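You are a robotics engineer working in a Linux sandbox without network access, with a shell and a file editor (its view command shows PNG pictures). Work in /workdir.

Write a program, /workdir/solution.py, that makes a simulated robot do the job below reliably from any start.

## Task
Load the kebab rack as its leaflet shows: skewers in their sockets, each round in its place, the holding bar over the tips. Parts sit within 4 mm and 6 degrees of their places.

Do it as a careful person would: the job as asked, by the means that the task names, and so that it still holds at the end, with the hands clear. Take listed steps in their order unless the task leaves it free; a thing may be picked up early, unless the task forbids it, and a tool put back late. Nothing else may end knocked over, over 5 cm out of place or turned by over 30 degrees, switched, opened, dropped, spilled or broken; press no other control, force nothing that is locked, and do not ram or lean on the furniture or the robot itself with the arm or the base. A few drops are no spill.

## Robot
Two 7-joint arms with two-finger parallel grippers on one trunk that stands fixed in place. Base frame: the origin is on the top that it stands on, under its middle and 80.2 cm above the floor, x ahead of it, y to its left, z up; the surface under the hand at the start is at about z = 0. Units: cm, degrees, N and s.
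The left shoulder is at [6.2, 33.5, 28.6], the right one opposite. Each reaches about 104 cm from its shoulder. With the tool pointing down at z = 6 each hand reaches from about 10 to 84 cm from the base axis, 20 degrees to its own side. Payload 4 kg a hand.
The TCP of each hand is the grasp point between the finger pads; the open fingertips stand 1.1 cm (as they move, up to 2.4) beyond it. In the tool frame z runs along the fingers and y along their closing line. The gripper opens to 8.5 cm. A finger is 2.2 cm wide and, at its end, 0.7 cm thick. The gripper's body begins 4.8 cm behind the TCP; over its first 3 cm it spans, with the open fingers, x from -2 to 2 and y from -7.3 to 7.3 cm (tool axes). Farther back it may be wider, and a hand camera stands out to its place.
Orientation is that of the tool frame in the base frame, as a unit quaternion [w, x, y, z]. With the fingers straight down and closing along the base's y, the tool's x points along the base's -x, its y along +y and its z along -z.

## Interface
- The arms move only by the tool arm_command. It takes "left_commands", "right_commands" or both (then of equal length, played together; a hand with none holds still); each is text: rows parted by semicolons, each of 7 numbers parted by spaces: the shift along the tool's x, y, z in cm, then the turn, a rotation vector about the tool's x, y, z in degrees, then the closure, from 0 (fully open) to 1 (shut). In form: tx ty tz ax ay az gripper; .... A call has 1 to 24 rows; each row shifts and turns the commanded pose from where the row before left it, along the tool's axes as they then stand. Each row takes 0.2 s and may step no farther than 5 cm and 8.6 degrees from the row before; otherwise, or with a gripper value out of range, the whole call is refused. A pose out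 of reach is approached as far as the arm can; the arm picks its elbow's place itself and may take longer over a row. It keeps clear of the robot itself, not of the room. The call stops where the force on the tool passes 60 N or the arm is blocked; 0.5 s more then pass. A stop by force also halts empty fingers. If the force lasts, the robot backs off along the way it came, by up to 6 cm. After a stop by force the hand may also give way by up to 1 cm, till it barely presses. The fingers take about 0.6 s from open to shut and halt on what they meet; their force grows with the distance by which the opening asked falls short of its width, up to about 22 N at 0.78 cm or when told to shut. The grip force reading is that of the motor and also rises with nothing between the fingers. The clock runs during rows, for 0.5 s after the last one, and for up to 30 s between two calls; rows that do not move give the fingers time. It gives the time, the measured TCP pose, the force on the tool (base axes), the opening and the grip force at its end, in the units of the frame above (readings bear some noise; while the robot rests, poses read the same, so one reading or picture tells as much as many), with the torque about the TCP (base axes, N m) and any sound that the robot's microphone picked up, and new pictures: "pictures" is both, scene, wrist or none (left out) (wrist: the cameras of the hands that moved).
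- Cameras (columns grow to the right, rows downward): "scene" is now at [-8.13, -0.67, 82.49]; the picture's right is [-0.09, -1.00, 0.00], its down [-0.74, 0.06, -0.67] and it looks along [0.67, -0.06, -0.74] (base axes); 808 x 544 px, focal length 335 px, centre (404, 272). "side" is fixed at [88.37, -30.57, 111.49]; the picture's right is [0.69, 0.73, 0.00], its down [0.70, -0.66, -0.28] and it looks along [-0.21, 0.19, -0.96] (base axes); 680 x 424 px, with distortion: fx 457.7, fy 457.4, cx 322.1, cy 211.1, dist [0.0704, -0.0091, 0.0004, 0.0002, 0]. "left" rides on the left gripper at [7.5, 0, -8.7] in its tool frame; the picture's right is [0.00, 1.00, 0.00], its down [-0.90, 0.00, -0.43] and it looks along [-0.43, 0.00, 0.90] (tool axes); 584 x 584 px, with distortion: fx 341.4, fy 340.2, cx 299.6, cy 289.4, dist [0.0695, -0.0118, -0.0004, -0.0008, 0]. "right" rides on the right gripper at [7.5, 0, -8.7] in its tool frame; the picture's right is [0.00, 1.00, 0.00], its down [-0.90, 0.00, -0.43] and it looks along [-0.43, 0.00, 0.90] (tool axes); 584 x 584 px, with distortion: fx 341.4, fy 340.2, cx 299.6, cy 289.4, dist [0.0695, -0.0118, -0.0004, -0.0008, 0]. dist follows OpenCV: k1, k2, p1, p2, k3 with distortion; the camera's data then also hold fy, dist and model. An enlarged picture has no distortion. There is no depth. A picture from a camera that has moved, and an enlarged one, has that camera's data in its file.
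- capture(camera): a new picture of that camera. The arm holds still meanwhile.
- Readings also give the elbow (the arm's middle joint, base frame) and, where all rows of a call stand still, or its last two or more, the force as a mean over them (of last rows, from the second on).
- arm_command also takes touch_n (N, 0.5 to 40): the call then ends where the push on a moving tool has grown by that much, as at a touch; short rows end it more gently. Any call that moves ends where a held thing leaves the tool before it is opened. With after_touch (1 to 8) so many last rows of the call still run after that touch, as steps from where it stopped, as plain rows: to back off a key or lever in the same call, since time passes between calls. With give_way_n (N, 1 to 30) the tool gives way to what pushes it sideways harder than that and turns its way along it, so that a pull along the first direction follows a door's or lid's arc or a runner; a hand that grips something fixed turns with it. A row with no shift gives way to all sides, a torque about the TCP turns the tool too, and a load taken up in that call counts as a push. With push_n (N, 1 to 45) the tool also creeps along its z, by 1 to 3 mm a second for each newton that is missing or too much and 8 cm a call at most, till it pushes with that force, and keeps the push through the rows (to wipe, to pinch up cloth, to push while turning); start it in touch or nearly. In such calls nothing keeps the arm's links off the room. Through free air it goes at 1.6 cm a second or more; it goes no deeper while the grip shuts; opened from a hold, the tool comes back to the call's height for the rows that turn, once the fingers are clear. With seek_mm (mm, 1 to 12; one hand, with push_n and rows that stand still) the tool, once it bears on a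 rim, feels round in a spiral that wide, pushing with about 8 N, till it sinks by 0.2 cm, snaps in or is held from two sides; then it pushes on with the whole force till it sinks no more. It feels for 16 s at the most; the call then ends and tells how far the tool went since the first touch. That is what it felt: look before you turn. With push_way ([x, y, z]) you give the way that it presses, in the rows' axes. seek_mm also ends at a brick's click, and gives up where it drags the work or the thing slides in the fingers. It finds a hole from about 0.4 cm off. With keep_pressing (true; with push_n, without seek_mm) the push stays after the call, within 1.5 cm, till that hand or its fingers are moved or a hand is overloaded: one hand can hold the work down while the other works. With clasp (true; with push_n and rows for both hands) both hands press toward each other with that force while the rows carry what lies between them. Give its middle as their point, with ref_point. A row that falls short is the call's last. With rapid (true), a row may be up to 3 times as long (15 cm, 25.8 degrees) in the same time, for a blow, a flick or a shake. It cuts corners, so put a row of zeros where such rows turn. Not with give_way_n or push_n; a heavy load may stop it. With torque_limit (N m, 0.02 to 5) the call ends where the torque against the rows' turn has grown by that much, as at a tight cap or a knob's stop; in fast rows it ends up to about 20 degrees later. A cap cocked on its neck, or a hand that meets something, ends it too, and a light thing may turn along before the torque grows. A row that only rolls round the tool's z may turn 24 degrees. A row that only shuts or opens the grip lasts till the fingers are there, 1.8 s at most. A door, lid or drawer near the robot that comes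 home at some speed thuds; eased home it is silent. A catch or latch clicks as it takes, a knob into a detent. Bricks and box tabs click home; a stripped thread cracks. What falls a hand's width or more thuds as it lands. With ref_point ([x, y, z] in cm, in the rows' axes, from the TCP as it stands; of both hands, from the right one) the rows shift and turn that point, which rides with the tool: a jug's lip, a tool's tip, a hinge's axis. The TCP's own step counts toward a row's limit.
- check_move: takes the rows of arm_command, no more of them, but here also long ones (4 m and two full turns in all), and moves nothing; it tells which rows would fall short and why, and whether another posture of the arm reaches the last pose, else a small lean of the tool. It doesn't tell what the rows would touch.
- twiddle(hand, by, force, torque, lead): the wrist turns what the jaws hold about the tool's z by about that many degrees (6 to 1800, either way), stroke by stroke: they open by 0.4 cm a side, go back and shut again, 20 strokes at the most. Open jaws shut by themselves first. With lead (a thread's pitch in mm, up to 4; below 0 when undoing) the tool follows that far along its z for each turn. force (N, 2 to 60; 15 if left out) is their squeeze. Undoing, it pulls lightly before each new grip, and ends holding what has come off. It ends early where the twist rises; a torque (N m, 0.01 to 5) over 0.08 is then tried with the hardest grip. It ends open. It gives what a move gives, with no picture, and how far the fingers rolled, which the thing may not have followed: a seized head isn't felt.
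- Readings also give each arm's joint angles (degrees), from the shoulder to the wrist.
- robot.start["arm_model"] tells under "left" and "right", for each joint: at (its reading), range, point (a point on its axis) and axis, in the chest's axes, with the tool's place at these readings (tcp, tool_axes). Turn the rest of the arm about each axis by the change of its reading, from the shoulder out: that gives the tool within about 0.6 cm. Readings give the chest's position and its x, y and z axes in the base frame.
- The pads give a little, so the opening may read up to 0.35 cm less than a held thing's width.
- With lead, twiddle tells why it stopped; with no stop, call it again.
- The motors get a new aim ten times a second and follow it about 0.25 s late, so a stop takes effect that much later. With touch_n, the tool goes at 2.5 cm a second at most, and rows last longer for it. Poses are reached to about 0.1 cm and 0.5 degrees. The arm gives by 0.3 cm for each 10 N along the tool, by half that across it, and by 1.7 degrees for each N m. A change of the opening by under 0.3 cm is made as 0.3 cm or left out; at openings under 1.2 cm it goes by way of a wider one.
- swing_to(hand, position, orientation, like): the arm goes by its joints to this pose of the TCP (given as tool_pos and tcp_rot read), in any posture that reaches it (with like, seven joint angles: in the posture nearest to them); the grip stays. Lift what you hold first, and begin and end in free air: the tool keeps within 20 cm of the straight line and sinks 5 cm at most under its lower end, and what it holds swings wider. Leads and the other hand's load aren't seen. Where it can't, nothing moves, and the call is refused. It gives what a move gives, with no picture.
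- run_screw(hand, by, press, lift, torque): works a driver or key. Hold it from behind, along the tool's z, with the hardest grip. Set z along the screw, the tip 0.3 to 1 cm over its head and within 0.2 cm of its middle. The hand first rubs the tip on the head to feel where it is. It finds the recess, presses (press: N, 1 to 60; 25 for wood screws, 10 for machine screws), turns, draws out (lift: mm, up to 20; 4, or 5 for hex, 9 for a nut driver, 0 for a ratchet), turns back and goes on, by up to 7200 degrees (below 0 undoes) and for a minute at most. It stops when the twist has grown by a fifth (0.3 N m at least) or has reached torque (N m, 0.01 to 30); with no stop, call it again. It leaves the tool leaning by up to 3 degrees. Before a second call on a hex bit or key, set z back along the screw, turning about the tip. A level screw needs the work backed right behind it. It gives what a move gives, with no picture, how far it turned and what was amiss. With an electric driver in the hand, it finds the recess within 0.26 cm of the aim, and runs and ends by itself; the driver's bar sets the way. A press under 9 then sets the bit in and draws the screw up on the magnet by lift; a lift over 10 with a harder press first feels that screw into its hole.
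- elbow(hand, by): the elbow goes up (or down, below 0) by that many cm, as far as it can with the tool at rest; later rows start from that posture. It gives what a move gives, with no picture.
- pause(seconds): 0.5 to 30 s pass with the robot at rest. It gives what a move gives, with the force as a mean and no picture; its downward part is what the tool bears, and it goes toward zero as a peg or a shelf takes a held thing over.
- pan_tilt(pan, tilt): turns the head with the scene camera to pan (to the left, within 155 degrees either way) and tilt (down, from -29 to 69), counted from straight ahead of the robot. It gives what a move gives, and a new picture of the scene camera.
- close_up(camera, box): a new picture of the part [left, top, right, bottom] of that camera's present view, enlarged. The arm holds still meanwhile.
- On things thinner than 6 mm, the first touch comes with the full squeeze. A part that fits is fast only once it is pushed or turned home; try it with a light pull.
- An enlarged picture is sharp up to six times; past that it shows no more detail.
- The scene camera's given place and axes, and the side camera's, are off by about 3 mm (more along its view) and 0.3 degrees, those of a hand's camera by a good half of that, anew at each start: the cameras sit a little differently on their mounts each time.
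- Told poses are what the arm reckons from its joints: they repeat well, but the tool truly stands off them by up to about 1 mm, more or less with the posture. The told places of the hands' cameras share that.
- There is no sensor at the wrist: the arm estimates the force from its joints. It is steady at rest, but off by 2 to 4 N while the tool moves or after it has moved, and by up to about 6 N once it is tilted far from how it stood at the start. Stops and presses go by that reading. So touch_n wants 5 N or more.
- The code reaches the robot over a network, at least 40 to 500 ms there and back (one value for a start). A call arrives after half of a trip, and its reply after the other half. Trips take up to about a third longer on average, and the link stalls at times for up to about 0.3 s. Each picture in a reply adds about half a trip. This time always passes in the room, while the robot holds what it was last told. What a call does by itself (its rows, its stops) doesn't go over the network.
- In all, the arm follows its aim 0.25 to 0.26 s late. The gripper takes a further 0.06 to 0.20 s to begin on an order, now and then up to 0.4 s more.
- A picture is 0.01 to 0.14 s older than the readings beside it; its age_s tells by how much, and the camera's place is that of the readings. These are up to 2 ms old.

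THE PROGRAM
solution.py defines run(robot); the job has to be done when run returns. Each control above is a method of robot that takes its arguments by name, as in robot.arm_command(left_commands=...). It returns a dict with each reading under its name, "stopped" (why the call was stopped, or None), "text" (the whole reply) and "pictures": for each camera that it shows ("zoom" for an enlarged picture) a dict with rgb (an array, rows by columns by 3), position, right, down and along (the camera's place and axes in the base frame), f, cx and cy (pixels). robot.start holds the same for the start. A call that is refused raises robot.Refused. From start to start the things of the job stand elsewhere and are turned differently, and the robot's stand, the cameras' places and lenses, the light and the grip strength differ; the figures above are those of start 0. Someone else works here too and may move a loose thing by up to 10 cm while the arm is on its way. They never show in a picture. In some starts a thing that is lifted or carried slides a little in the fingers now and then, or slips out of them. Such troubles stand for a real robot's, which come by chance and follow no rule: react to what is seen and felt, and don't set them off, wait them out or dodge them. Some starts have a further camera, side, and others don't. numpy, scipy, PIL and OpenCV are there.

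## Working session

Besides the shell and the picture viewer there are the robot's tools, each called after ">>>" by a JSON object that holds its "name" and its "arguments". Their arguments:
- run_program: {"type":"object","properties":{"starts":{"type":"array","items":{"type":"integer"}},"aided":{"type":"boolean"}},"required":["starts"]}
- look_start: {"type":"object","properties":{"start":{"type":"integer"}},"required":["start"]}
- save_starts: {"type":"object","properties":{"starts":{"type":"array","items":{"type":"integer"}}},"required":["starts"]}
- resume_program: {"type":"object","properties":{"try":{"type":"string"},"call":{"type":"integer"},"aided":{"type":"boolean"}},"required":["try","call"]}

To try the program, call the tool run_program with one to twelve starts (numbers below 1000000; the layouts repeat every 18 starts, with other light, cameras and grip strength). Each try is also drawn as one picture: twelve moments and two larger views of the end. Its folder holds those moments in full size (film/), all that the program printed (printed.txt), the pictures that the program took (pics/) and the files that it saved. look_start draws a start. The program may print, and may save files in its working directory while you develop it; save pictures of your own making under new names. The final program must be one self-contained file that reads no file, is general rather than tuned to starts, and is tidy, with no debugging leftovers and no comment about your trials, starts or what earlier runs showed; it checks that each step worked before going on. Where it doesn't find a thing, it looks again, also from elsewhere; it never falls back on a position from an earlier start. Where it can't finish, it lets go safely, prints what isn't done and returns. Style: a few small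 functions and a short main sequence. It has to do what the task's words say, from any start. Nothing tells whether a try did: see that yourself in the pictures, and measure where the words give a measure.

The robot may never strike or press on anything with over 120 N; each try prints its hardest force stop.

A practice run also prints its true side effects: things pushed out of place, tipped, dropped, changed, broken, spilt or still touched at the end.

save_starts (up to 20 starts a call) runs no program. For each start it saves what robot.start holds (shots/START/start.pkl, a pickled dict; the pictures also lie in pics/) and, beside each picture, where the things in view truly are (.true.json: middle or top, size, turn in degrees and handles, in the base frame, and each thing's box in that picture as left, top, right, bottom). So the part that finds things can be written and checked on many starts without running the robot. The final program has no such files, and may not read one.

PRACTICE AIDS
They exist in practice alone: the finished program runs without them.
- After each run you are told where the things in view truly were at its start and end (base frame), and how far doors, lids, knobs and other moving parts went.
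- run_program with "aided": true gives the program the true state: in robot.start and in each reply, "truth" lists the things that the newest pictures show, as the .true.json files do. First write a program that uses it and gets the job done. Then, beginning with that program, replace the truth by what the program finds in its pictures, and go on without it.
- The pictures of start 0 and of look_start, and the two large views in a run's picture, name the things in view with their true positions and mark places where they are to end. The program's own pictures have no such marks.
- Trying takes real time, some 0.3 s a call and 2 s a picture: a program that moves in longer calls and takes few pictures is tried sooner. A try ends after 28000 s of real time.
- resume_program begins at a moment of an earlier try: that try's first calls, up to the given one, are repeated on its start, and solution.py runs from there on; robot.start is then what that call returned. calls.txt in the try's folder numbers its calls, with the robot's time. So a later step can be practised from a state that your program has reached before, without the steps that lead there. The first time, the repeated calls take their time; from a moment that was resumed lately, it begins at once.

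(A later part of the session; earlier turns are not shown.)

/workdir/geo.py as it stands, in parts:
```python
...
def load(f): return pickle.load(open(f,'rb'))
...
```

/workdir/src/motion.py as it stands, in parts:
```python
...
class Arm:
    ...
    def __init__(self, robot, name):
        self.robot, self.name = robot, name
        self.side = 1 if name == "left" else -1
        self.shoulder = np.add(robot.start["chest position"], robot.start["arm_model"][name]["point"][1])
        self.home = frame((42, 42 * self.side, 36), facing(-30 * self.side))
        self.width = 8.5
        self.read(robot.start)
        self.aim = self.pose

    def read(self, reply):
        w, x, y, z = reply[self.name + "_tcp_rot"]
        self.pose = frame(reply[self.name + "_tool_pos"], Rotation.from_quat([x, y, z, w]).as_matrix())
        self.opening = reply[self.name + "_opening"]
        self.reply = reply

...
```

View /workdir/v/a.png

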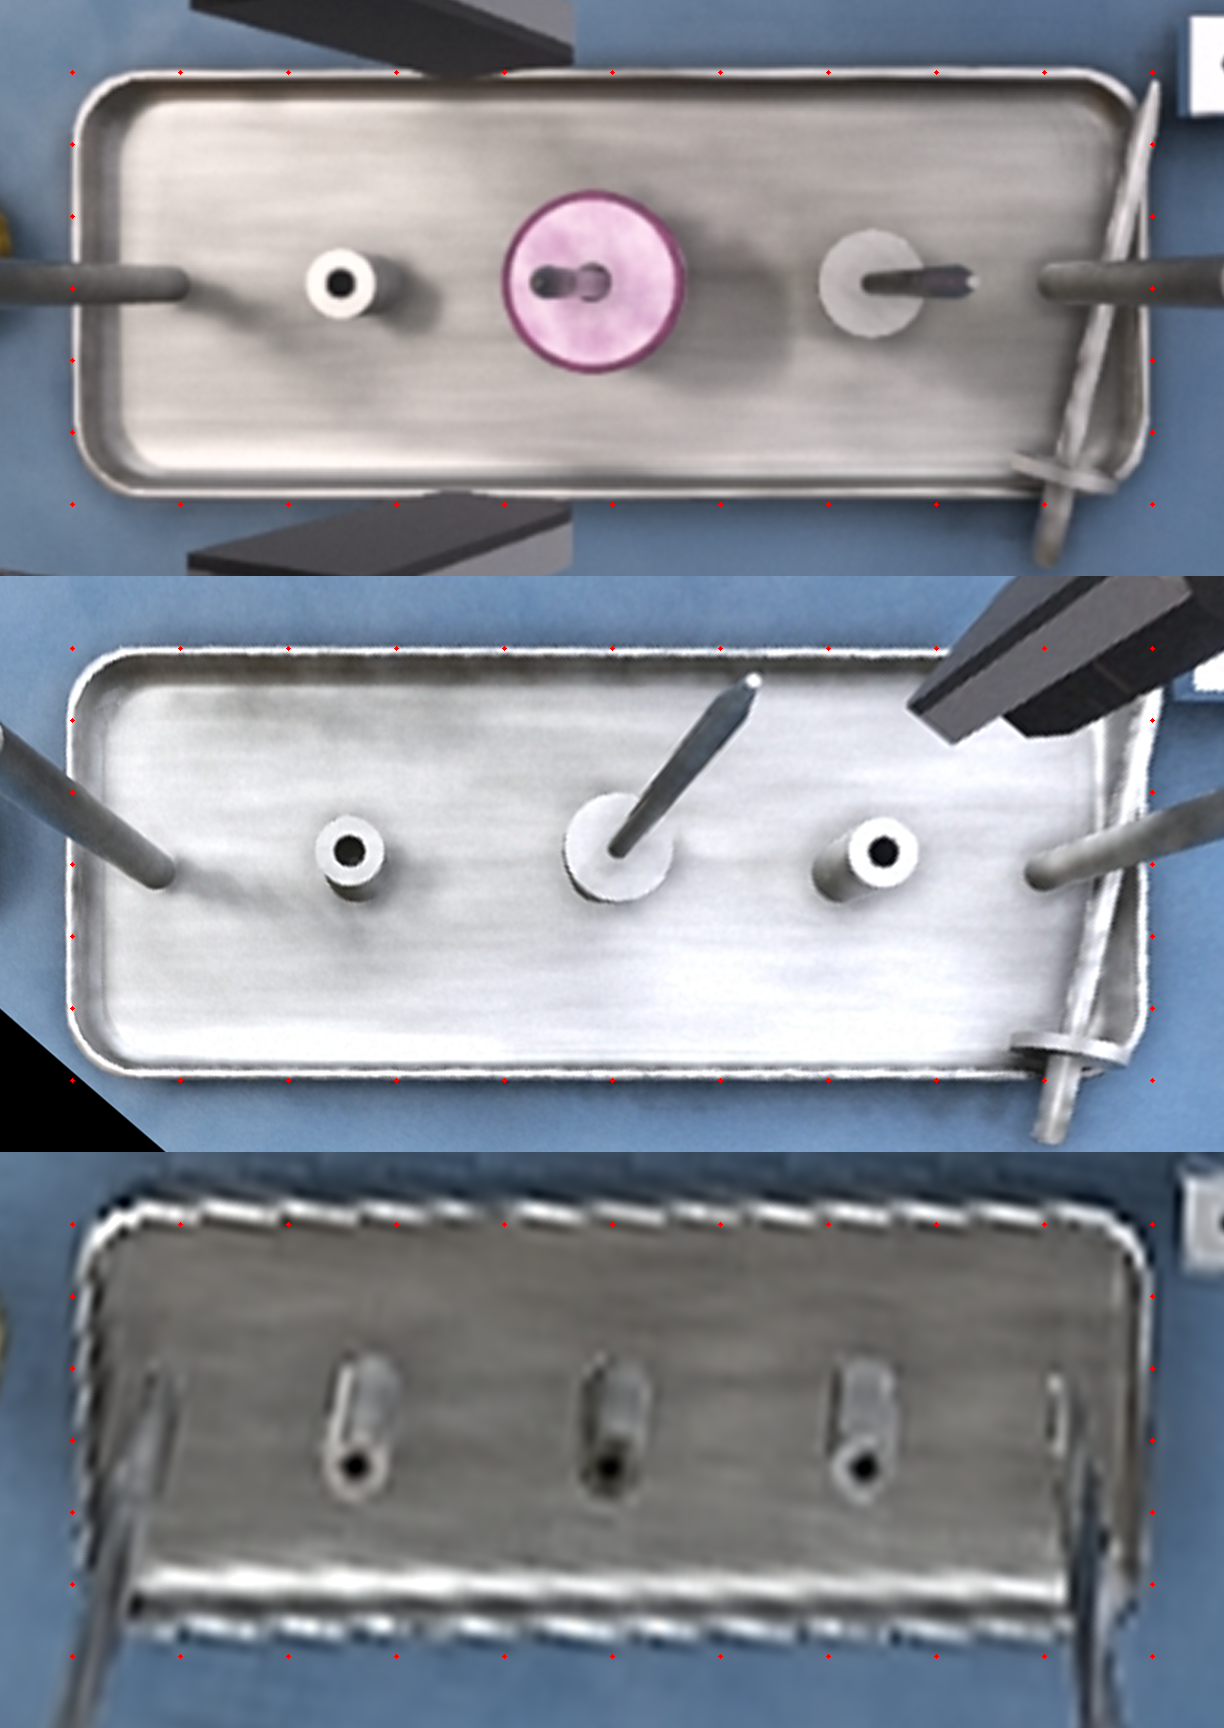

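View /workdir/v/b.png

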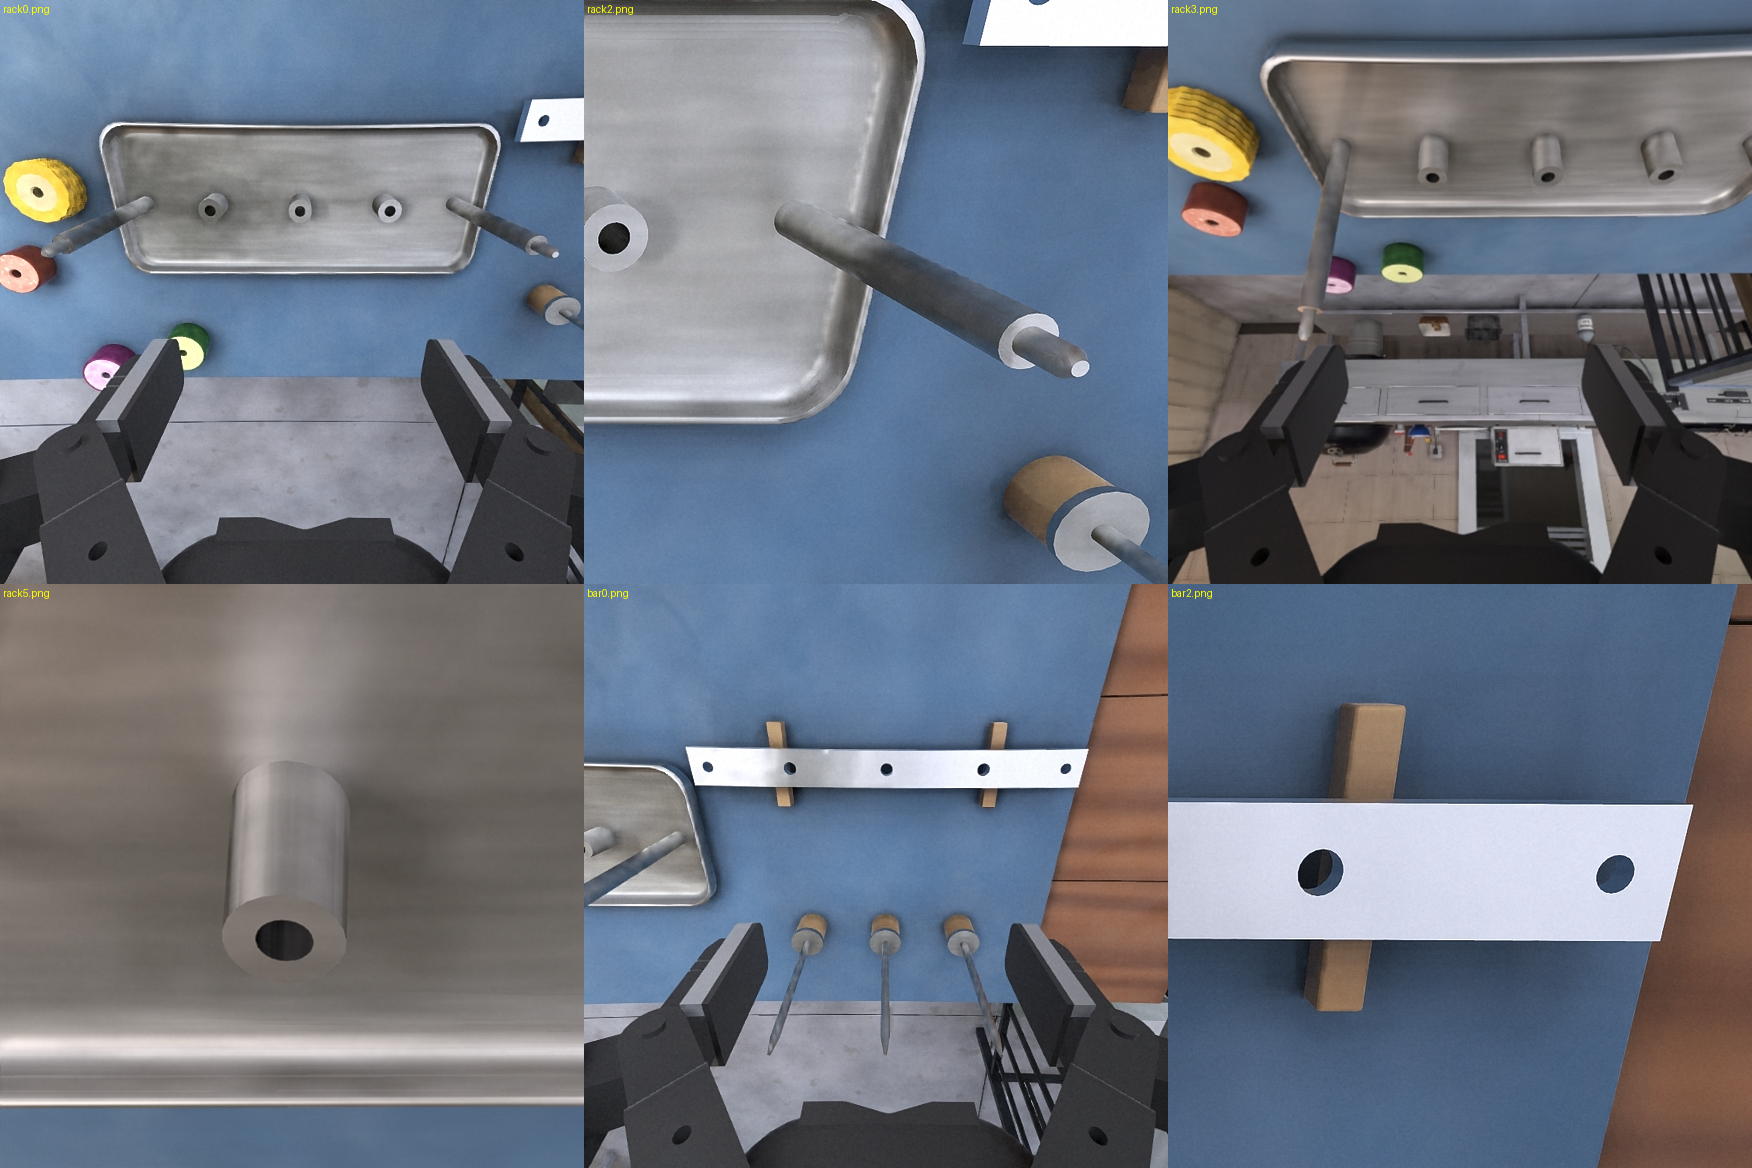

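```bash
cd /workdir && mkdir -p old && cp src/*.py old/ && rm src/aided.py src/motion.py && cat > src/a_shapes.py <<'EOF'
"""Loads the kebab rack: three skewers, nine rounds in the leaflet's order, then the holding bar.

Lengths are cm, angles degrees, poses 4 x 4 matrices. Every thing is a set of upright prisms in its own frame;
the same prisms give its edges in a picture, what it hides, and the room that it takes.
"""
from collections import namedtuple
from itertools import product

import cv2
import numpy as np
from scipy.spatial.transform import Rotation

# The leaflet, from the bottom up, and from left to right for one who faces the rack's front.
LAYERS = (("corn", "onion", "zucchini"), ("sausage", "corn", "sausage"), ("zucchini", "sausage", "onion"))
SOCKETS, POSTS = (-7.0, 0.0, 7.0), (-12.8, 12.8)
BOARD_Z, COLLAR_Z, TIP_Z, ROUND_H = 1.0, 4.4, 15.2, 2.4
ROUNDS = {"corn": (2.15, 1.33), "onion": (2.1, 1.92), "zucchini": (2.0, 1.93), "sausage": (1.7, 1.65)}
HUES = {"corn": (35, 62), "zucchini": (66, 160), "board": (190, 235), "onion": (275, 342), "sausage": (-12, 24)}
UP = np.array([0.0, 0.0, 1.0])
Thing = namedtuple("Thing", "kind pose")


def unit(v):
    return v / np.maximum(np.linalg.norm(v, axis=-1, keepdims=True), 1e-9)


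def wrap(angle):
    return (angle + 180) % 360 - 180


def azimuth(v):
    return np.degrees(np.arctan2(v[1], v[0]))


def frame(origin=(0, 0, 0), turn=(0, 0, 0)):
    pose = np.eye(4)
    pose[:3, :3], pose[:3, 3] = Rotation.from_rotvec(turn, degrees=True).as_matrix(), origin
    return pose


def spin(angle):
    return frame(turn=angle * UP)


def turn_of(pose):
    return Rotation.from_matrix(pose[:3, :3]).as_rotvec(degrees=True)


def apply(pose, points):
    return np.asarray(points, float) @ pose[:3, :3].T + pose[:3, 3]


def raised(pose, by):
    return frame(by * UP) @ pose


def apart(a, b):
    return np.linalg.norm(a[:2, 3] - b[:2, 3])


def tube(radius, low, high, y=0.0):
    return 0, y, radius, radius, radius, low, high


def block(x0, x1, y0, y1, low, high, corner=0.0):
    return (x0 + x1) / 2, (y0 + y1) / 2, abs(x1 - x0) / 2, abs(y1 - y0) / 2, corner, low, high


def marks(radius, z, ys=(0.0,)):
    return [tube(radius, face, face, y) for face in (-z, z) for y in ys]


SHAPES = {kind: [tube(rim, -1.2, 1.2), *marks(face, 1.2), *marks(0.37, 1.15)] for kind, (rim, face) in ROUNDS.items()}
SHAPES["skewer"] = [tube(0.3, -6.8, 5.6), tube(1.39, -4.4, -4.0), tube(0.1, 6.8, 6.8)]
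SHAPES["holder"] = [tube(1.3, -6.8, -4.4)]
SHAPES["bar"] = [block(-1.3, 1.3, -14, 14, -0.4, 0.4), *marks(0.44, 0.4, SOCKETS), *marks(0.38, 0.4, POSTS)]
SHAPES["rack"] = [block(-6, 6, -15, 15, 2.2, 2.2, corner=2.0),
                  *(tube(*size, y) for y in SOCKETS for size in ((0.9, 1.6, 4.0), (0.425, 4.0, 4.0))),
                  *(tube(*size, y) for y in POSTS for size in ((0.6, 1.6, 12.6), (0.32, 12.6, 13.6), (0.17, 14.1, 14.1)))]


def hand_shape(width):
    """Pads, fingers, links, body, wrist and camera, in the tool frame."""
    w = width / 2
    finger = [(1.15, w, w + 0.8, -1.4, 2.4), (1.2, w + 0.6, w + 1.5, -1.4, 1.3), (1.6, w, w + 3.4, -4.8, -0.8),
              (2.0, w, 7.4, -4.8, -3.0)]
    return [*(block(-x, x, side * y0, side * y1, z0, z1) for x, y0, y1, z0, z1 in finger for side in (-1, 1)),
            block(-2, 2, -7.4, 7.4, -9.8, -4.7), tube(3.8, -14, -9.7), tube(4.7, -36, -14),
            block(-5.6, -2.8, -1.6, 1.6, -14, -8.1), block(3.8, 10.1, -1.6, 1.6, -12, -8.1),
            block(3, 8.2, -4.7, 4.7, -21, -13)]


def distance(shape, pose, points):
    """Each point's distance from the shape at this pose; below 0 inside."""
    cx, cy, hx, hy, corner, low, high = np.array(shape, np.float32).T
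    x, y, z = np.moveaxis(((points - pose[:3, 3]) @ pose[:3, :3]).astype(np.float32)[..., None], -2, 0)
    x, y, z = abs(x - cx) - hx + corner, abs(y - cy) - hy + corner, np.maximum(low - z, z - high)
    flat = np.hypot(np.maximum(x, 0), np.maximum(y, 0)) + np.minimum(np.maximum(x, y), 0) - corner
    return (np.hypot(np.maximum(flat, 0), np.maximum(z, 0)) + np.minimum(np.maximum(flat, z), 0)).min(-1)


def perimeter(prism):
    """Points round a prism's section, and the outward direction at each."""
    cx, cy, hx, hy, corner = prism[:5]
    points, normals = [], []
    for quarter, (sx, sy) in enumerate(((1, 1), (-1, 1), (-1, -1), (1, -1))):
        start = np.array([sx * (hx - corner), sy * (hy - corner), 0])
        end = np.array([-sy * (hx - corner), sx * (hy - corner), 0])
        arc = (np.arange(n := int(np.ceil(5 * np.sqrt(corner)))) + 0.5) / max(n, 1)
        side = (np.arange(n := int(np.ceil(np.linalg.norm(end - start)))) + 0.5) / max(n, 1)
        angle = (quarter + np.r_[arc, np.ones(n)]) * np.pi / 2
        normals.append(np.stack([np.cos(angle), np.sin(angle), 0 * angle], 1))
        points.append(start + np.r_[0 * arc, side][:, None] * (end - start) + corner * normals[-1])
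    return np.vstack(points) + [cx, cy, 0], np.vstack(normals)


def surface(shape):
    return np.vstack([perimeter(prism)[0] + z * UP for prism in shape
                      for z in np.linspace(*prism[5:], int(np.ceil(prism[6] - prism[5])) + 1)])


def outline(shape, eye):
    """Points on the shape's rims and flanks as seen from the eye, and the edge's direction at each."""
    points, ways = [], []
    for prism in shape:
        rim, normal = perimeter(prism)
        low, high = prism[5:]
        for z in {low, high}:
            points.append(rim + z * UP)
            ways.append(np.cross(UP, normal))
        if prism[2] == prism[4] < np.hypot(*(eye[:2] - prism[:2])):
            heights = np.arange(low + 0.3, high, 0.6)[:, None] * UP
            for side in (-1, 1):
                points.append([*prism[:2], 0] + side * prism[4] * unit(np.cross(UP, eye - [*prism[:2], 0])) + heights)
                ways.append(0 * heights + UP)
    return np.vstack(points), np.vstack(ways)
EOF
cat > src/b_view.py <<'EOF'


class View:
    """A picture, and the means to find a shape in it by its edges."""

    def __init__(self, picture, hiding=()):
        self.camera, self.hiding = picture, list(hiding)
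        self.eye = np.array(picture["position"], float)
        self.axes = np.array([picture["right"], picture["down"], picture["along"]], float)
        rgb = cv2.GaussianBlur(picture["rgb"].astype(np.float32) / 255, (0, 0), 0.8)
        self.hsv = cv2.cvtColor(rgb, cv2.COLOR_RGB2HSV)
        self.slope = [cv2.Sobel(rgb, -1, *way, scale=1 / 8) for way in ((1, 0), (0, 1))]
        gx, gy = self.slope
        self.tensor = np.dstack([(gx * gx - gy * gy).sum(2), 2 * (gx * gy).sum(2), (gx * gx + gy * gy).sum(2)])
        self.grain = 4 * np.percentile(self.tensor[..., 2], 30) + 2e-4

    def project(self, points):
        c = self.camera
        x, y, z = np.moveaxis((points - self.eye) @ self.axes.T, -1, 0)
        x, y = x / np.maximum(z, 0.1), y / np.maximum(z, 0.1)
        k1, k2, p1, p2, _ = c.get("dist", np.zeros(5))
        r2 = np.minimum(x * x + y * y, 3)
        gain = 1 + r2 * (k1 + k2 * r2) + 2 * (p1 * y + p2 * x)
        return np.stack([c["cx"] + c["f"] * (x * gain + p2 * r2), c["cy"] + c.get("fy", c["f"]) * (y * gain + p1 * r2)], -1)

    def pixels(self, length, point):
        return length * self.camera["f"] / np.linalg.norm(point - self.eye)

    @staticmethod
    def sample(image, uv):
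        grid = uv.reshape(-1, uv.shape[-2], 2).astype(np.float32) - 0.5
        parts = [cv2.remap(image, grid[i:i + 30000], None, cv2.INTER_LINEAR) for i in range(0, len(grid), 30000)]
        return np.concatenate(parts).reshape(uv.shape[:-1] + image.shape[2:])

    def colour(self, name):
        """The mask of the pixels that have this thing's hue."""
        (low, high), (hue, saturation, value) = HUES[name], cv2.split(self.hsv)
        return np.float32(((hue - low) % 360 < high - low) & (saturation > 0.2) & (value > 0.1))

    def trace(self, points, ways):
        uv = self.project(points)
        return uv, unit(self.project(points + 0.05 * ways) - uv)[..., ::-1] * [1, -1]

    def visible(self, shape, pose, hiding):
        """The outline, in the shape's frame, less what lies outside the picture or behind something."""
        points, ways = outline(shape, apply(np.linalg.inv(pose), self.eye))
        world = apply(pose, points)
        uv, sight = self.project(world), self.eye - world
        seen = np.all((uv > 4) & (uv < np.array(self.hsv.shape[1::-1]) - 4), 1)
        reach = np.minimum(np.linalg.norm(sight, axis=1, keepdims=True) - 4, 30) * unit(sight)
        rays = world[:, None] + reach[:, None] * np.linspace(0.1, 1, 60)[:, None] ** 2
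        for other, at, margin in [(shape, pose, -0.02), *hiding]:
            if seen.any():
                seen[seen] = distance(other, at, rays[seen]).min(1) > margin
        return points[seen], ways[seen]

    def agreement(self, points, ways, blur):
        """How well the picture's edges run along the given ones: about 0 by chance, 1 at best."""
        tensor = cv2.GaussianBlur(self.tensor, (0, 0), blur)
        uv, normal = self.trace(points, ways)
        (a, b, power), (x, y) = np.moveaxis(self.sample(tensor, uv), -1, 0), np.moveaxis(normal, -1, 0)
        return (a * (x * x - y * y) + 2 * b * x * y) / (power + self.grain)

    def search(self, shape, poses, shifts, step):
        """Tries each pose at each shift; gives the best score and pose for each shift."""
        scores = []
        for pose in poses:
            points, ways = self.visible(shape, pose, ())
            few = slice(None, None, len(points) // 70 + 1)
            places = apply(pose, points[few]) + shifts[:, None]
            blur = max(1.0, self.pixels(step / 2, pose[:3, 3]))
            scores.append(self.agreement(places, ways[few] @ pose[:3, :3].T, blur).mean(1) if len(points) else 0 * shifts[:, 0])
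        return np.max(scores, 0), np.argmax(scores, 0)

    def edges(self, uv, normal, reach):
        """The offset along each normal of the likeliest edge within reach, and its clearness."""
        offsets = np.linspace(-reach, reach, 33)
        gx, gy = (self.sample(g, uv[:, None] + offsets[:, None] * normal[:, None]) for g in self.slope)
        power = ((gx * normal[:, None, :1] + gy * normal[:, None, 1:]) ** 2).sum(2)
        before, here, after = np.sqrt(power[:, :-2]), np.sqrt(power[:, 1:-1]), np.sqrt(power[:, 2:])
        clear = (here > before) * (here >= after) * here / (here + 3 * np.sqrt(self.grain))
        best = np.arange(len(uv)), (clear * np.exp(-(offsets[1:-1] / reach) ** 2)).argmax(1)
        return offsets[1:-1][best[1]], clear[best]

    def fit(self, shape, pose, slack, doubt=0.4):
        """Draws the shape onto the picture's edges. slack: how freely it shifts along and turns about its axes."""
        change, stiffness = np.zeros(6), np.diag(1 / np.square(slack))

        def moved(by):
            return pose @ frame(by[:3], by[3:])

        for i, reach in enumerate(np.geomspace(max(3, self.pixels(doubt, pose[:3, 3])), 2, 6)):
            if i % 3 == 0:
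                points, ways = self.visible(shape, moved(change), self.hiding)
            if len(points) < 12:
                return 0.0, pose
            uv, normal = self.trace(apply(moved(change), points), ways @ moved(change)[:3, :3].T)
            offset, clear = self.edges(uv, normal, reach)
            slope = np.stack([((self.project(apply(moved(change + e), points)) - uv) * normal).sum(1) / 0.01
                              for e in 0.01 * np.eye(6)], 1)
            step = np.zeros(6)
            for scale in np.geomspace(reach, reach / 5, 5):
                weighted = slope.T * clear / (1 + ((offset - slope @ step) / scale) ** 2) ** 2
                step = np.linalg.solve(weighted @ slope + stiffness, weighted @ offset - stiffness @ change)
            change += step
        pose = moved(change)
        return self.agreement(apply(pose, points), ways @ pose[:3, :3].T, 0.5).mean(), pose
EOF
cat > dev.py <<'EOF'
import pickle,glob,cv2,numpy as np,time,json
exec(''.join(open(f).read() for f in sorted(glob.glob('/workdir/src/[a-y]_*.py'))))
np.set_printoptions(precision=2,suppress=True,linewidth=160)
def L(f):
    p=pickle.load(open(f,'rb'))
    if p['rgb'].ndim<3: p['rgb']=cv2.imdecode(p['rgb'],1)
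    return p
def draw(v,items,crop=None,size=440,label=''):
    im=v.camera['rgb'][:,:,::-1]
    uvs=[v.project(apply(pose,v.visible(shape,pose,v.hiding)[0])) for shape,pose in items]
    allv=np.vstack(uvs) if uvs else np.zeros((0,2))
    if crop is None:
        if len(allv)==0: allv=np.array([[0,0],im.shape[1::-1]])
        c=(allv.min(0)+allv.max(0))/2; h=max((allv.max(0)-allv.min(0)).max()/2*1.25,20); crop=(c[0]-h,c[1]-h,2*h,2*h)
    s=size/crop[2]
    M=np.array([[s,0,-(crop[0]-.5)*s-.5],[0,s,-(crop[1]-.5)*s-.5]])
    out=cv2.warpAffine(im,M,(size,int(crop[3]*s)),flags=cv2.INTER_CUBIC)
    for k,uv in enumerate(uvs):
        for p in (uv-crop[:2])*s-.5: cv2.circle(out,(int(p[0]*16),int(p[1]*16)),18,[(0,0,255),(0,255,0),(255,0,255)][k%3],-1,cv2.LINE_AA,4)
    cv2.putText(out,label,(3,14),0,0.45,(0,255,255),1,cv2.LINE_AA)
    return out
def sheet(tiles,f,cols=4):
    h=max(t.shape[0] for t in tiles); w=max(t.shape[1] for t in tiles)
    W=np.zeros((h*((len(tiles)+cols-1)//cols),w*cols,3),np.uint8)
    for i,t in enumerate(tiles): W[i//cols*h:i//cols*h+t.shape[0],i%cols*w:i%cols*w+t.shape[1]]=t
    cv2.imwrite(f,W)
def tilt(p): return np.degrees(np.arccos(min(1,abs(p[2,2]))))
EOF
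cat > t2.py <<'EOF'
from dev import *
rng=np.random.default_rng(0)
tiles=[]
for f in sorted(glob.glob('runs/011_start14/*.pkl')):
    tag=f.split('/')[-1][:-4]
    if not any(k in tag for k in('rd_look','rd_hover','sk_look','sk_hover','bar_look','bar_hover')): continue
    p=L(f); name={'rd':'round','sk':'skewer','ba':'bar'}[tag[4:6]]
    t=min([t for t in p['truth'] if name in t['name']],key=lambda t:np.linalg.norm(np.array(t['centre'])-p['pose'][:3,3]))
    kind=t['name'].split()[0] if name=='round' else name
    v=View(p,[(hand_shape(p['opening'])[:9],p['pose'],0.1)])
    held='hover' in tag
    true=frame(t['centre'],(0,0,t['yaw']-90) if name=='bar' else (0,0,0))
    res=[]
    t0=time.time()
    for k in range(3):
        g=true@frame(rng.normal(0,.15,3)*[1,1,held],rng.normal(0,2,3)*[held,held,0]*(0.3 if name=='bar' else 1))
        s,q=v.fit(SHAPES[kind],g,[1,1,.5 if held else .15,8 if held else .5,8 if held else .5,2 if name=='bar' else .01])
        res.append(np.r_[(q[:3,3]-true[:3,3])@frame(turn=(0,0,azimuth(p['pose'][:3,1])+90))[:3,:3],tilt(q),s])
    print(tag,kind,t['tilt'],np.mean(res,0),np.std(res,0)[:4],round((time.time()-t0)/3,2))
    if held or name!='round': tiles.append(draw(v,[(SHAPES[kind],q)],label=tag))
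sheet(tiles[:16],'v/a.png')
EOF
python t2.py
```

```text
002_sk_look skewer 0 [ 0.11 -0.16  0.01  0.12  0.8 ] [0.   0.   0.   0.01] 0.02
003_sk_hover skewer 0 [ 0.03 -0.04 -0.04  1.96  0.58] [0.09 0.21 0.02 2.54] 0.02
004_sk_hoverz skewer 0 [0.07 0.09 0.01 3.8  0.56] [0.06 0.21 0.03 2.76] 0.02
006_sk_look skewer 91 [-0.05 -0.    0.    0.04  0.05] [0.33 0.19 0.01 0.01] 0.02
007_sk_hover skewer 0 [ 0.02 -0.08  0.09  2.55  0.74] [0.09 0.12 0.07 1.27] 0.02
008_sk_hoverz skewer 0 [ 0.06 -0.13 -0.02  0.29  0.92] [0.01 0.01 0.01 0.08] 0.02
010_sk_look skewer 0 [ 0.02 -0.12 -0.01  0.13  0.84] [0.   0.   0.   0.01] 0.02
011_sk_hover skewer 0 [-0.1  -0.05 -0.04  2.15  0.74] [0.17 0.08 0.11 0.69] 0.02
012_sk_hoverz skewer 0 [ 0.   -0.09 -0.07  0.17  0.93] [0.   0.01 0.01 0.05] 0.02
014_rd_look corn 0 [-0.07  0.13  0.17  0.07  0.94] [0. 0. 0. 0.] 0.02
016_rd_hover corn 0 [ 0.02 -0.02  0.03  3.04  0.  ] [0.14 0.11 0.06 1.47] 0.01
018_rd_look onion 0 [-0.12  0.11  0.09  0.01  0.95] [0. 0. 0. 0.] 0.02
020_rd_hover onion 1 [-0.12  0.11 -0.18  1.27  0.86] [0.   0.   0.01 0.17] 0.02
022_rd_look zucchini 0 [-0.1   0.09 -0.07  0.02  0.99] [0. 0. 0. 0.] 0.02
024_rd_hover zucchini 0 [-0.14  0.08 -0.32  3.16  0.92] [0.02 0.   0.07 0.43] 0.02
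026_rd_look sausage 0 [-0.17  0.13  0.02  0.03  0.97] [0. 0. 0. 0.] 0.02
028_rd_hover sausage 0 [-0.05  0.08  0.14  1.98  0.79] [0.04 0.02 0.05 1.13] 0.02
030_rd_look corn 0 [-0.08  0.09  0.18  0.01  0.94] [0. 0. 0. 0.] 0.02
032_rd_hover corn 0 [-0.07  0.11 -0.06  3.21  0.82] [0.02 0.05 0.04 1.99] 0.02
034_rd_look sausage 0 [-0.09  0.11  0.01  0.03  0.98] [0. 0. 0. 0.] 0.02
036_rd_hover sausage 0 [-0.09  0.11  0.08  2.92  0.81] [0.04 0.03 0.14 0.9 ] 0.02
038_rd_look zucchini 0 [-0.14  0.09 -0.03  0.01  0.98] [0. 0. 0. 0.] 0.02
040_rd_hover zucchini 1 [-0.07  0.04 -0.13  3.72  0.91] [0.04 0.04 0.09 1.29] 0.02
042_rd_look sausage 0 [ 0.1  -0.15  0.03  0.    0.97] [0. 0. 0. 0.] 0.02
044_rd_hover sausage 2 [-0.02 -0.13  0.12  2.82  0.84] [0.02 0.03 0.01 1.13] 0.02
046_rd_look onion 0 [ 0.12 -0.15  0.19  0.03  0.96] [0. 0. 0. 0.] 0.02
048_rd_hover onion 0 [-0.03 -0.08 -0.02  8.6   0.89] [0.04 0.04 0.07 2.48] 0.02
050_bar_look bar 0 [ 0.07 -0.17  0.03  0.28  0.98] [0.   0.   0.   0.01] 0.03
051_bar_hover bar 0 [-0.08 -0.04 -0.12  0.74  0.66] [0.2  0.17 0.14 0.17] 0.03
```

View /workdir/v/a.png

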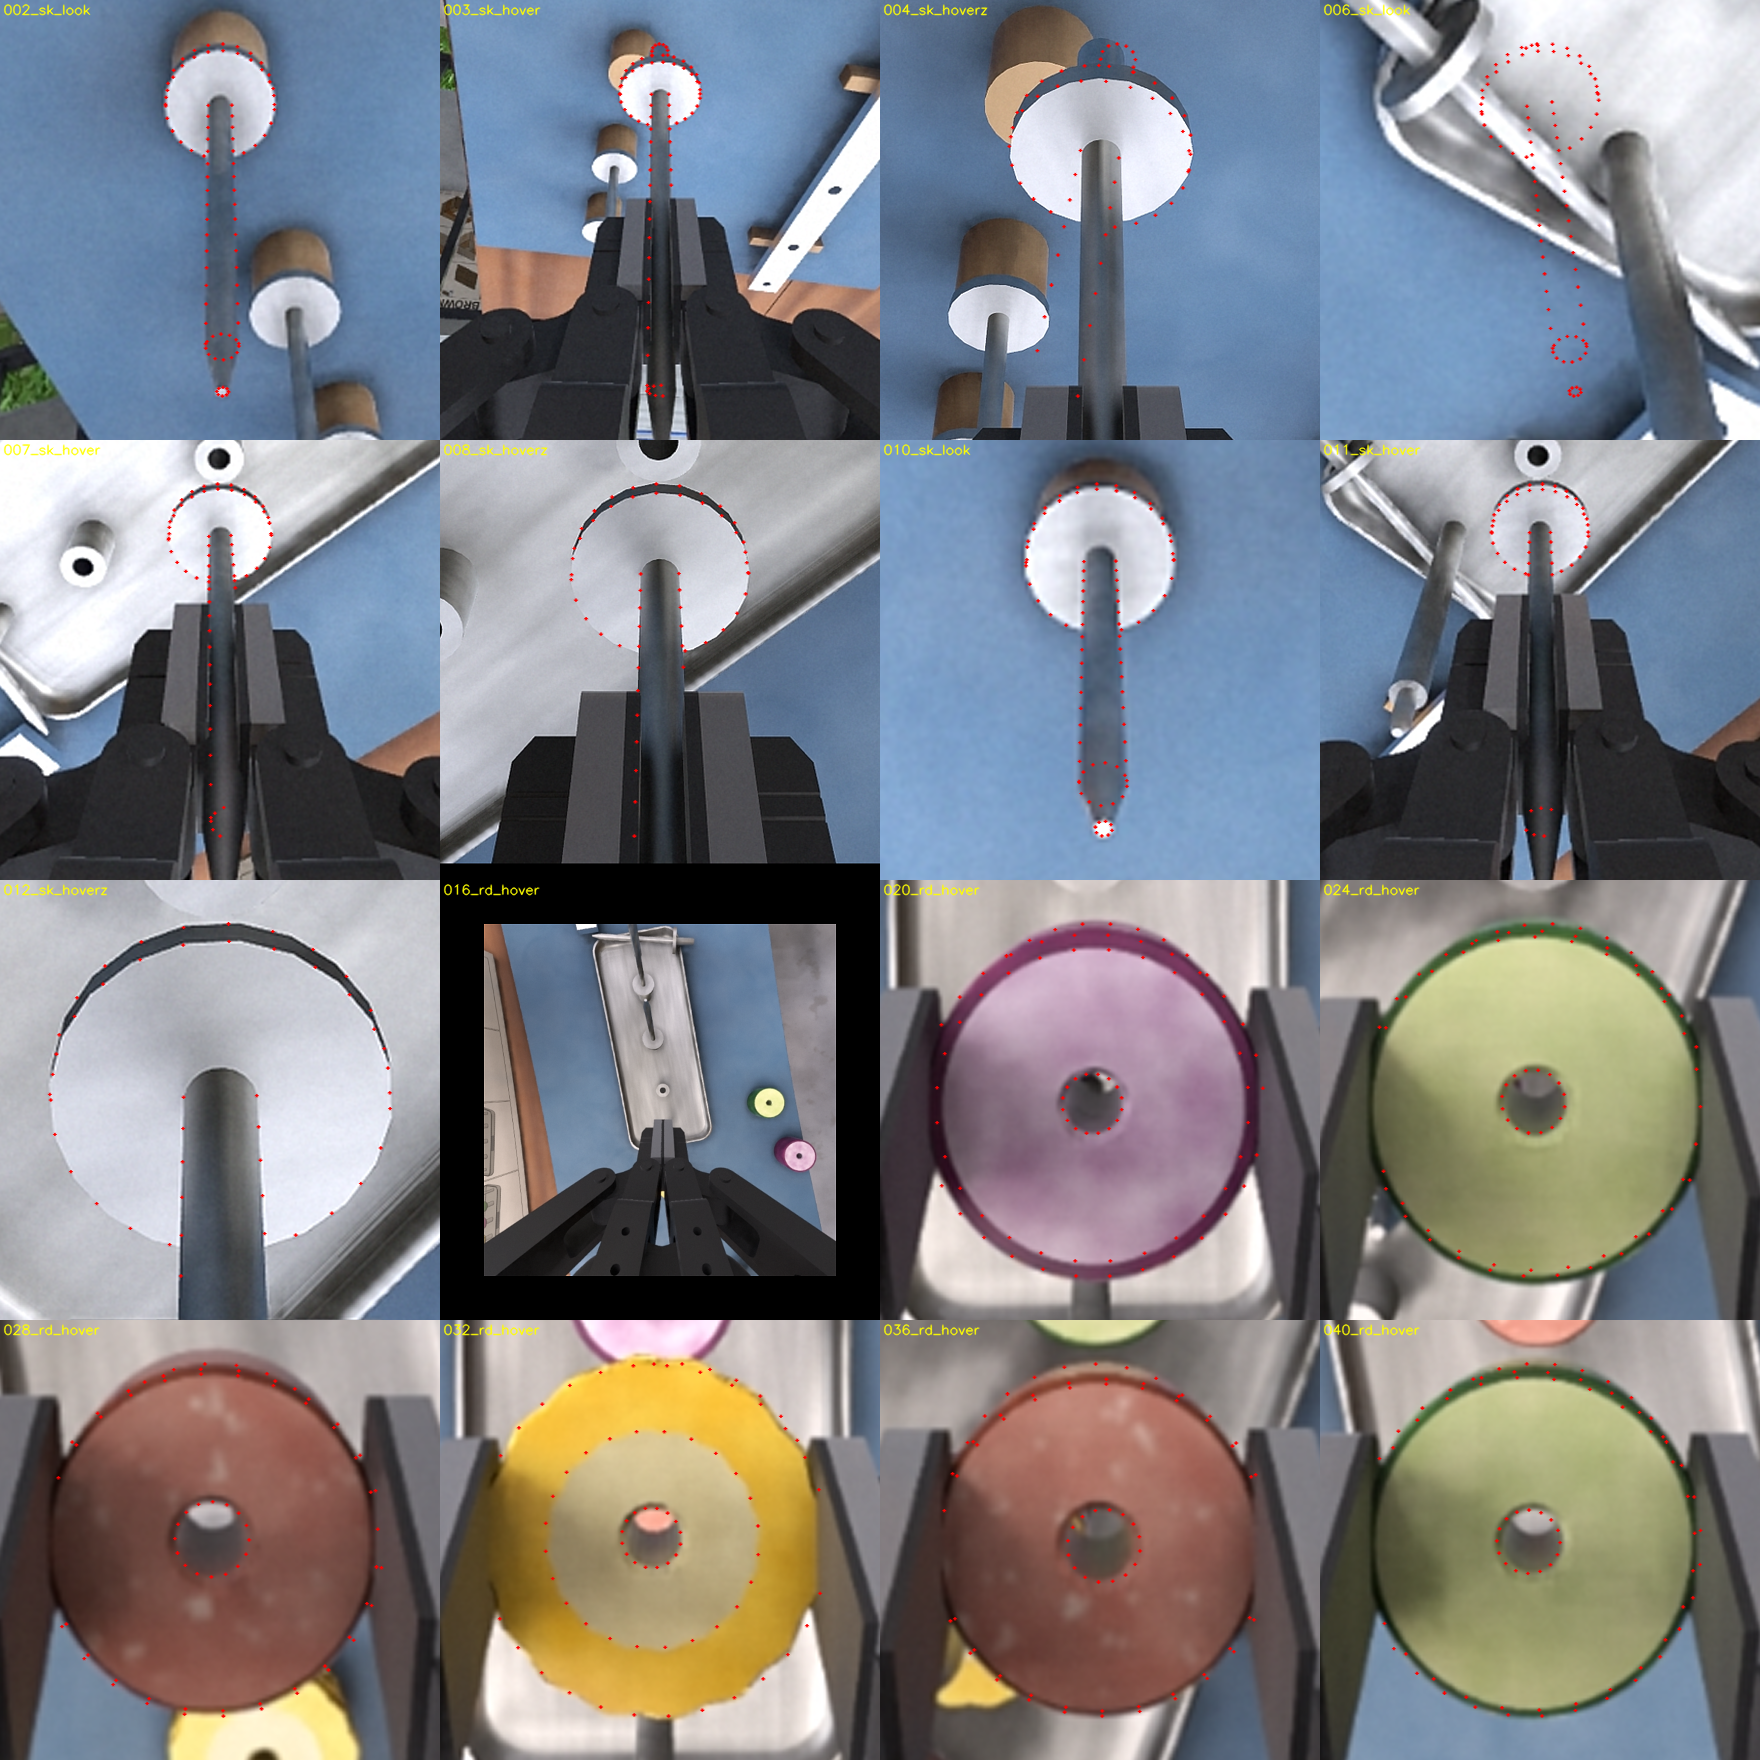

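```bash
cd /workdir && python - <<'EOF'
import re
s=open('src/a_shapes.py').read()
s=s.replace('''{"corn": (2.15, 1.33), "onion": (2.1, 1.92), "zucchini": (2.0, 1.93), "sausage": (1.7, 1.65)}''','''{"corn": (2.18, 1.34), "onion": (2.1, 1.92), "zucchini": (2.0, 1.91), "sausage": (1.7, 1.63)}''')
s=s.replace('[tube(rim, -1.2, 1.2), *marks(face, 1.2), *marks(0.37, 1.15)]','[tube(rim, -1.1, 1.1), *marks(face, 1.2), *marks(0.37, 1.1)]')
open('src/a_shapes.py','w').write(s)
s=open('src/b_view.py').read()
i=s.index('    def edges(')
s=s[:i]+'''    def edges(self, uv, normal, reach):
        """The offset along each normal of the likeliest edge within reach, and its clearness."""
        offsets = np.linspace(-reach, reach, int(2 * reach) + 3)
        gx, gy = (self.sample(g, uv[:, None] + offsets[:, None] * normal[:, None]) for g in self.slope)
        steep = np.linalg.norm(gx * normal[:, None, :1] + gy * normal[:, None, 1:], axis=2)
        before, here, after = steep[:, :-2], steep[:, 1:-1], steep[:, 2:]
        clear = (here > before) * (here >= after) * here / (here + np.sqrt(self.grain))
        offset = offsets[1:-1] + (offsets[1] - offsets[0]) * (after - before) / np.maximum(4 * here - 2 * before - 2 * after, 1e-6)
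        best = np.arange(len(uv)), (clear * np.exp(-(offsets[1:-1] / reach) ** 2)).argmax(1)
        return np.clip(offset[best], -reach, reach), clear[best]

    def settle(self, shape, pose, slack, change):
        """Draws the shape from pose, moved by change, onto the picture's edges."""
        stiffness = np.diag(1 / np.square(slack))

        def moved(by):
            return pose @ frame(by[:3], by[3:])

        for i, reach in enumerate(np.geomspace(max(3, self.pixels(0.4, pose[:3, 3])), 2, 7)):
            if i % 3 == 0:
                points, ways = self.visible(shape, moved(change), self.hiding)
            if len(points) < 12:
                return 0.0, pose
            uv, normal = self.trace(apply(moved(change), points), ways @ moved(change)[:3, :3].T)
            offset, clear = self.edges(uv, normal, reach)
            slope = np.stack([((self.project(apply(moved(change + e), points)) - uv) * normal).sum(1) / 0.01
                              for e in 0.01 * np.eye(6)], 1)
            step = np.zeros(6)
            for scale in np.geomspace(reach, reach / 3, 4):
                hold = clear / (1 + ((offset - slope @ step) / scale) ** 2) ** 2
                step = np.linalg.solve(slope.T * hold @ slope + stiffness, slope.T * hold @ offset - stiffness @ change)
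            change = change + step
        score = hold @ self.agreement(apply(moved(change), points), ways @ moved(change)[:3, :3].T, 0.5) / len(hold)
        return score - 0.005 * change @ stiffness @ change, moved(change)

    def fit(self, shape, pose, slack, tries=12):
        """The score and pose of the best match near pose; slack is how far it may shift along and turn about its axes."""
        starts = np.random.default_rng(0).uniform(-1, 1, (tries, 6)) * slack * np.linspace(0, 1, tries)[:, None]
        return max((self.settle(shape, pose, slack, change) for change in starts), key=lambda found: found[0])
'''
open('src/b_view.py','w').write(s)
s=open('t2.py').read()
s=s.replace("p['pose'],0.1)","p['pose'],-0.05)").replace("[1,1,.5 if held else .15,8 if held else .5,8 if held else .5,2 if name=='bar' else .01])","[.4,.4,.4 if held else .15,(2 if name=='bar' else 5) if held else .5,5 if held else .5,1 if name=='bar' else .01],24)")
open('t2.py','w').write(s)
EOF
python t2.py
```

```text
002_sk_look skewer 0 [ 0.11 -0.16  0.02  0.16  0.58] [0.   0.   0.01 0.  ] 0.48
003_sk_hover skewer 0 [ 0.03 -0.18  0.1   0.87  0.51] [0.   0.   0.01 0.12] 0.51
004_sk_hoverz skewer 0 [-0.   -0.16  0.    0.38  0.5 ] [0. 0. 0. 0.] 0.46
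006_sk_look skewer 91 [-0.27 -0.06  0.03  0.39  0.03] [0.15 0.17 0.05 0.11] 0.52
007_sk_hover skewer 0 [-0.04 -0.04  0.14  3.46  0.41] [0.04 0.14 0.07 1.35] 0.44
008_sk_hoverz skewer 0 [ 0.06 -0.13  0.01  0.5   0.5 ] [0.   0.01 0.   0.07] 0.41
010_sk_look skewer 0 [ 0.02 -0.12  0.    0.16  0.63] [0.   0.   0.01 0.  ] 0.5
011_sk_hover skewer 0 [-0.02 -0.1   0.07  0.6   0.45] [0.01 0.   0.03 0.27] 0.48
012_sk_hoverz skewer 0 [ 0.   -0.09 -0.05  0.25  0.56] [0.   0.   0.   0.02] 0.44
014_rd_look corn 0 [-0.07  0.13  0.23  0.02  0.54] [0. 0. 0. 0.] 0.75
016_rd_hover corn 0 [ 0.02 -0.02  0.03  3.04  0.  ] [0.14 0.11 0.06 1.47] 0.17
018_rd_look onion 0 [-0.11  0.1   0.15  0.01  0.4 ] [0. 0. 0. 0.] 0.76
020_rd_hover onion 1 [-0.19  0.11 -0.22  3.62  0.32] [0.09 0.   0.11 2.93] 0.65
022_rd_look zucchini 0 [-0.11  0.11 -0.12  0.1   0.41] [0.   0.   0.   0.01] 0.73
024_rd_hover zucchini 0 [-0.18  0.03 -0.21  6.77  0.31] [0.07 0.07 0.07 4.77] 0.66
026_rd_look sausage 0 [-0.18  0.13  0.05  0.07  0.45] [0. 0. 0. 0.] 0.78
028_rd_hover sausage 0 [-0.06  0.05  0.16  3.94  0.29] [0.06 0.04 0.05 4.65] 0.83
030_rd_look corn 0 [-0.07  0.09  0.25  0.11  0.61] [0. 0. 0. 0.] 0.84
032_rd_hover corn 0 [-0.16  0.1  -0.17  4.07  0.28] [0.02 0.04 0.06 1.51] 0.83
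034_rd_look sausage 0 [-0.1   0.1   0.06  0.07  0.45] [0. 0. 0. 0.] 0.78
036_rd_hover sausage 0 [0.01 0.11 0.43 1.99 0.27] [0.03 0.01 0.1  0.08] 0.87
038_rd_look zucchini 0 [-0.19  0.08 -0.14  0.07  0.34] [0. 0. 0. 0.] 0.9
040_rd_hover zucchini 1 [-0.06  0.04 -0.12  2.1   0.32] [0.01 0.01 0.01 0.47] 0.88
042_rd_look sausage 0 [ 0.1  -0.16  0.08  0.01  0.55] [0. 0. 0. 0.] 0.76
044_rd_hover sausage 2 [-0.08 -0.09  0.21  6.97  0.3 ] [0.03 0.06 0.04 2.88] 0.62
046_rd_look onion 0 [ 0.12 -0.15  0.27  0.06  0.48] [0.   0.   0.01 0.01] 0.61
048_rd_hover onion 0 [-0.05 -0.07 -0.03  8.81  0.37] [0.04 0.06 0.02 4.57] 0.62
050_bar_look bar 0 [ 0.07 -0.17  0.04  0.26  0.67] [0. 0. 0. 0.] 1.1
051_bar_hover bar 0 [ 0.07 -0.17 -0.01  0.33  0.77] [0.   0.   0.   0.06] 1.1
```

```bash
cd /workdir && cat > t3.py <<'EOF'
from dev import *
tiles=[]
for f in ['019_rd_pre','023_rd_pre','027_rd_pre','031_rd_pre','020_rd_hover','024_rd_hover','036_rd_hover','032_rd_hover','048_rd_hover']:
    p=L(f'runs/011_start14/{f}.pkl')
    t=min([t for t in p['truth'] if 'round' in t['name']],key=lambda t:np.linalg.norm(np.array(t['centre'])-p['pose'][:3,3]))
    kind=t['name'].split()[0]
    v=View(p,[(hand_shape(p['opening'])[:9],p['pose'],-0.05)])
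    s,q=v.fit(SHAPES[kind],frame(t['centre']),[.4,.4,.3,.01,.01,.01],24)
    print(f,round(s,2),q[:3,3]-t['centre'],v.grain)
    tiles.append(draw(v,[(SHAPES[kind],q)],label=f,size=560))
sheet(tiles,'v/a.png',3)
EOF
python t3.py
```

```text
019_rd_pre 0.47 [ 0.02  0.18 -0.03] 0.00023027003
023_rd_pre 0.34 [-0.15 -0.09 -0.37] 0.00022313076
027_rd_pre 0.36 [0.1  0.1  0.26] 0.00022755052
031_rd_pre 0.35 [-0.07 -0.    0.13] 0.00022978846
020_rd_hover 0.28 [-0.11 -0.12 -0.15] 0.00023412229
024_rd_hover 0.3 [-0.11 -0.15 -0.19] 0.0002303032
036_rd_hover 0.26 [-0.11 -0.09  0.11] 0.00022909036
032_rd_hover 0.26 [-0.15 -0.08 -0.04] 0.00023389395
048_rd_hover 0.27 [-0.19 -0.07  0.09] 0.00028700993
```

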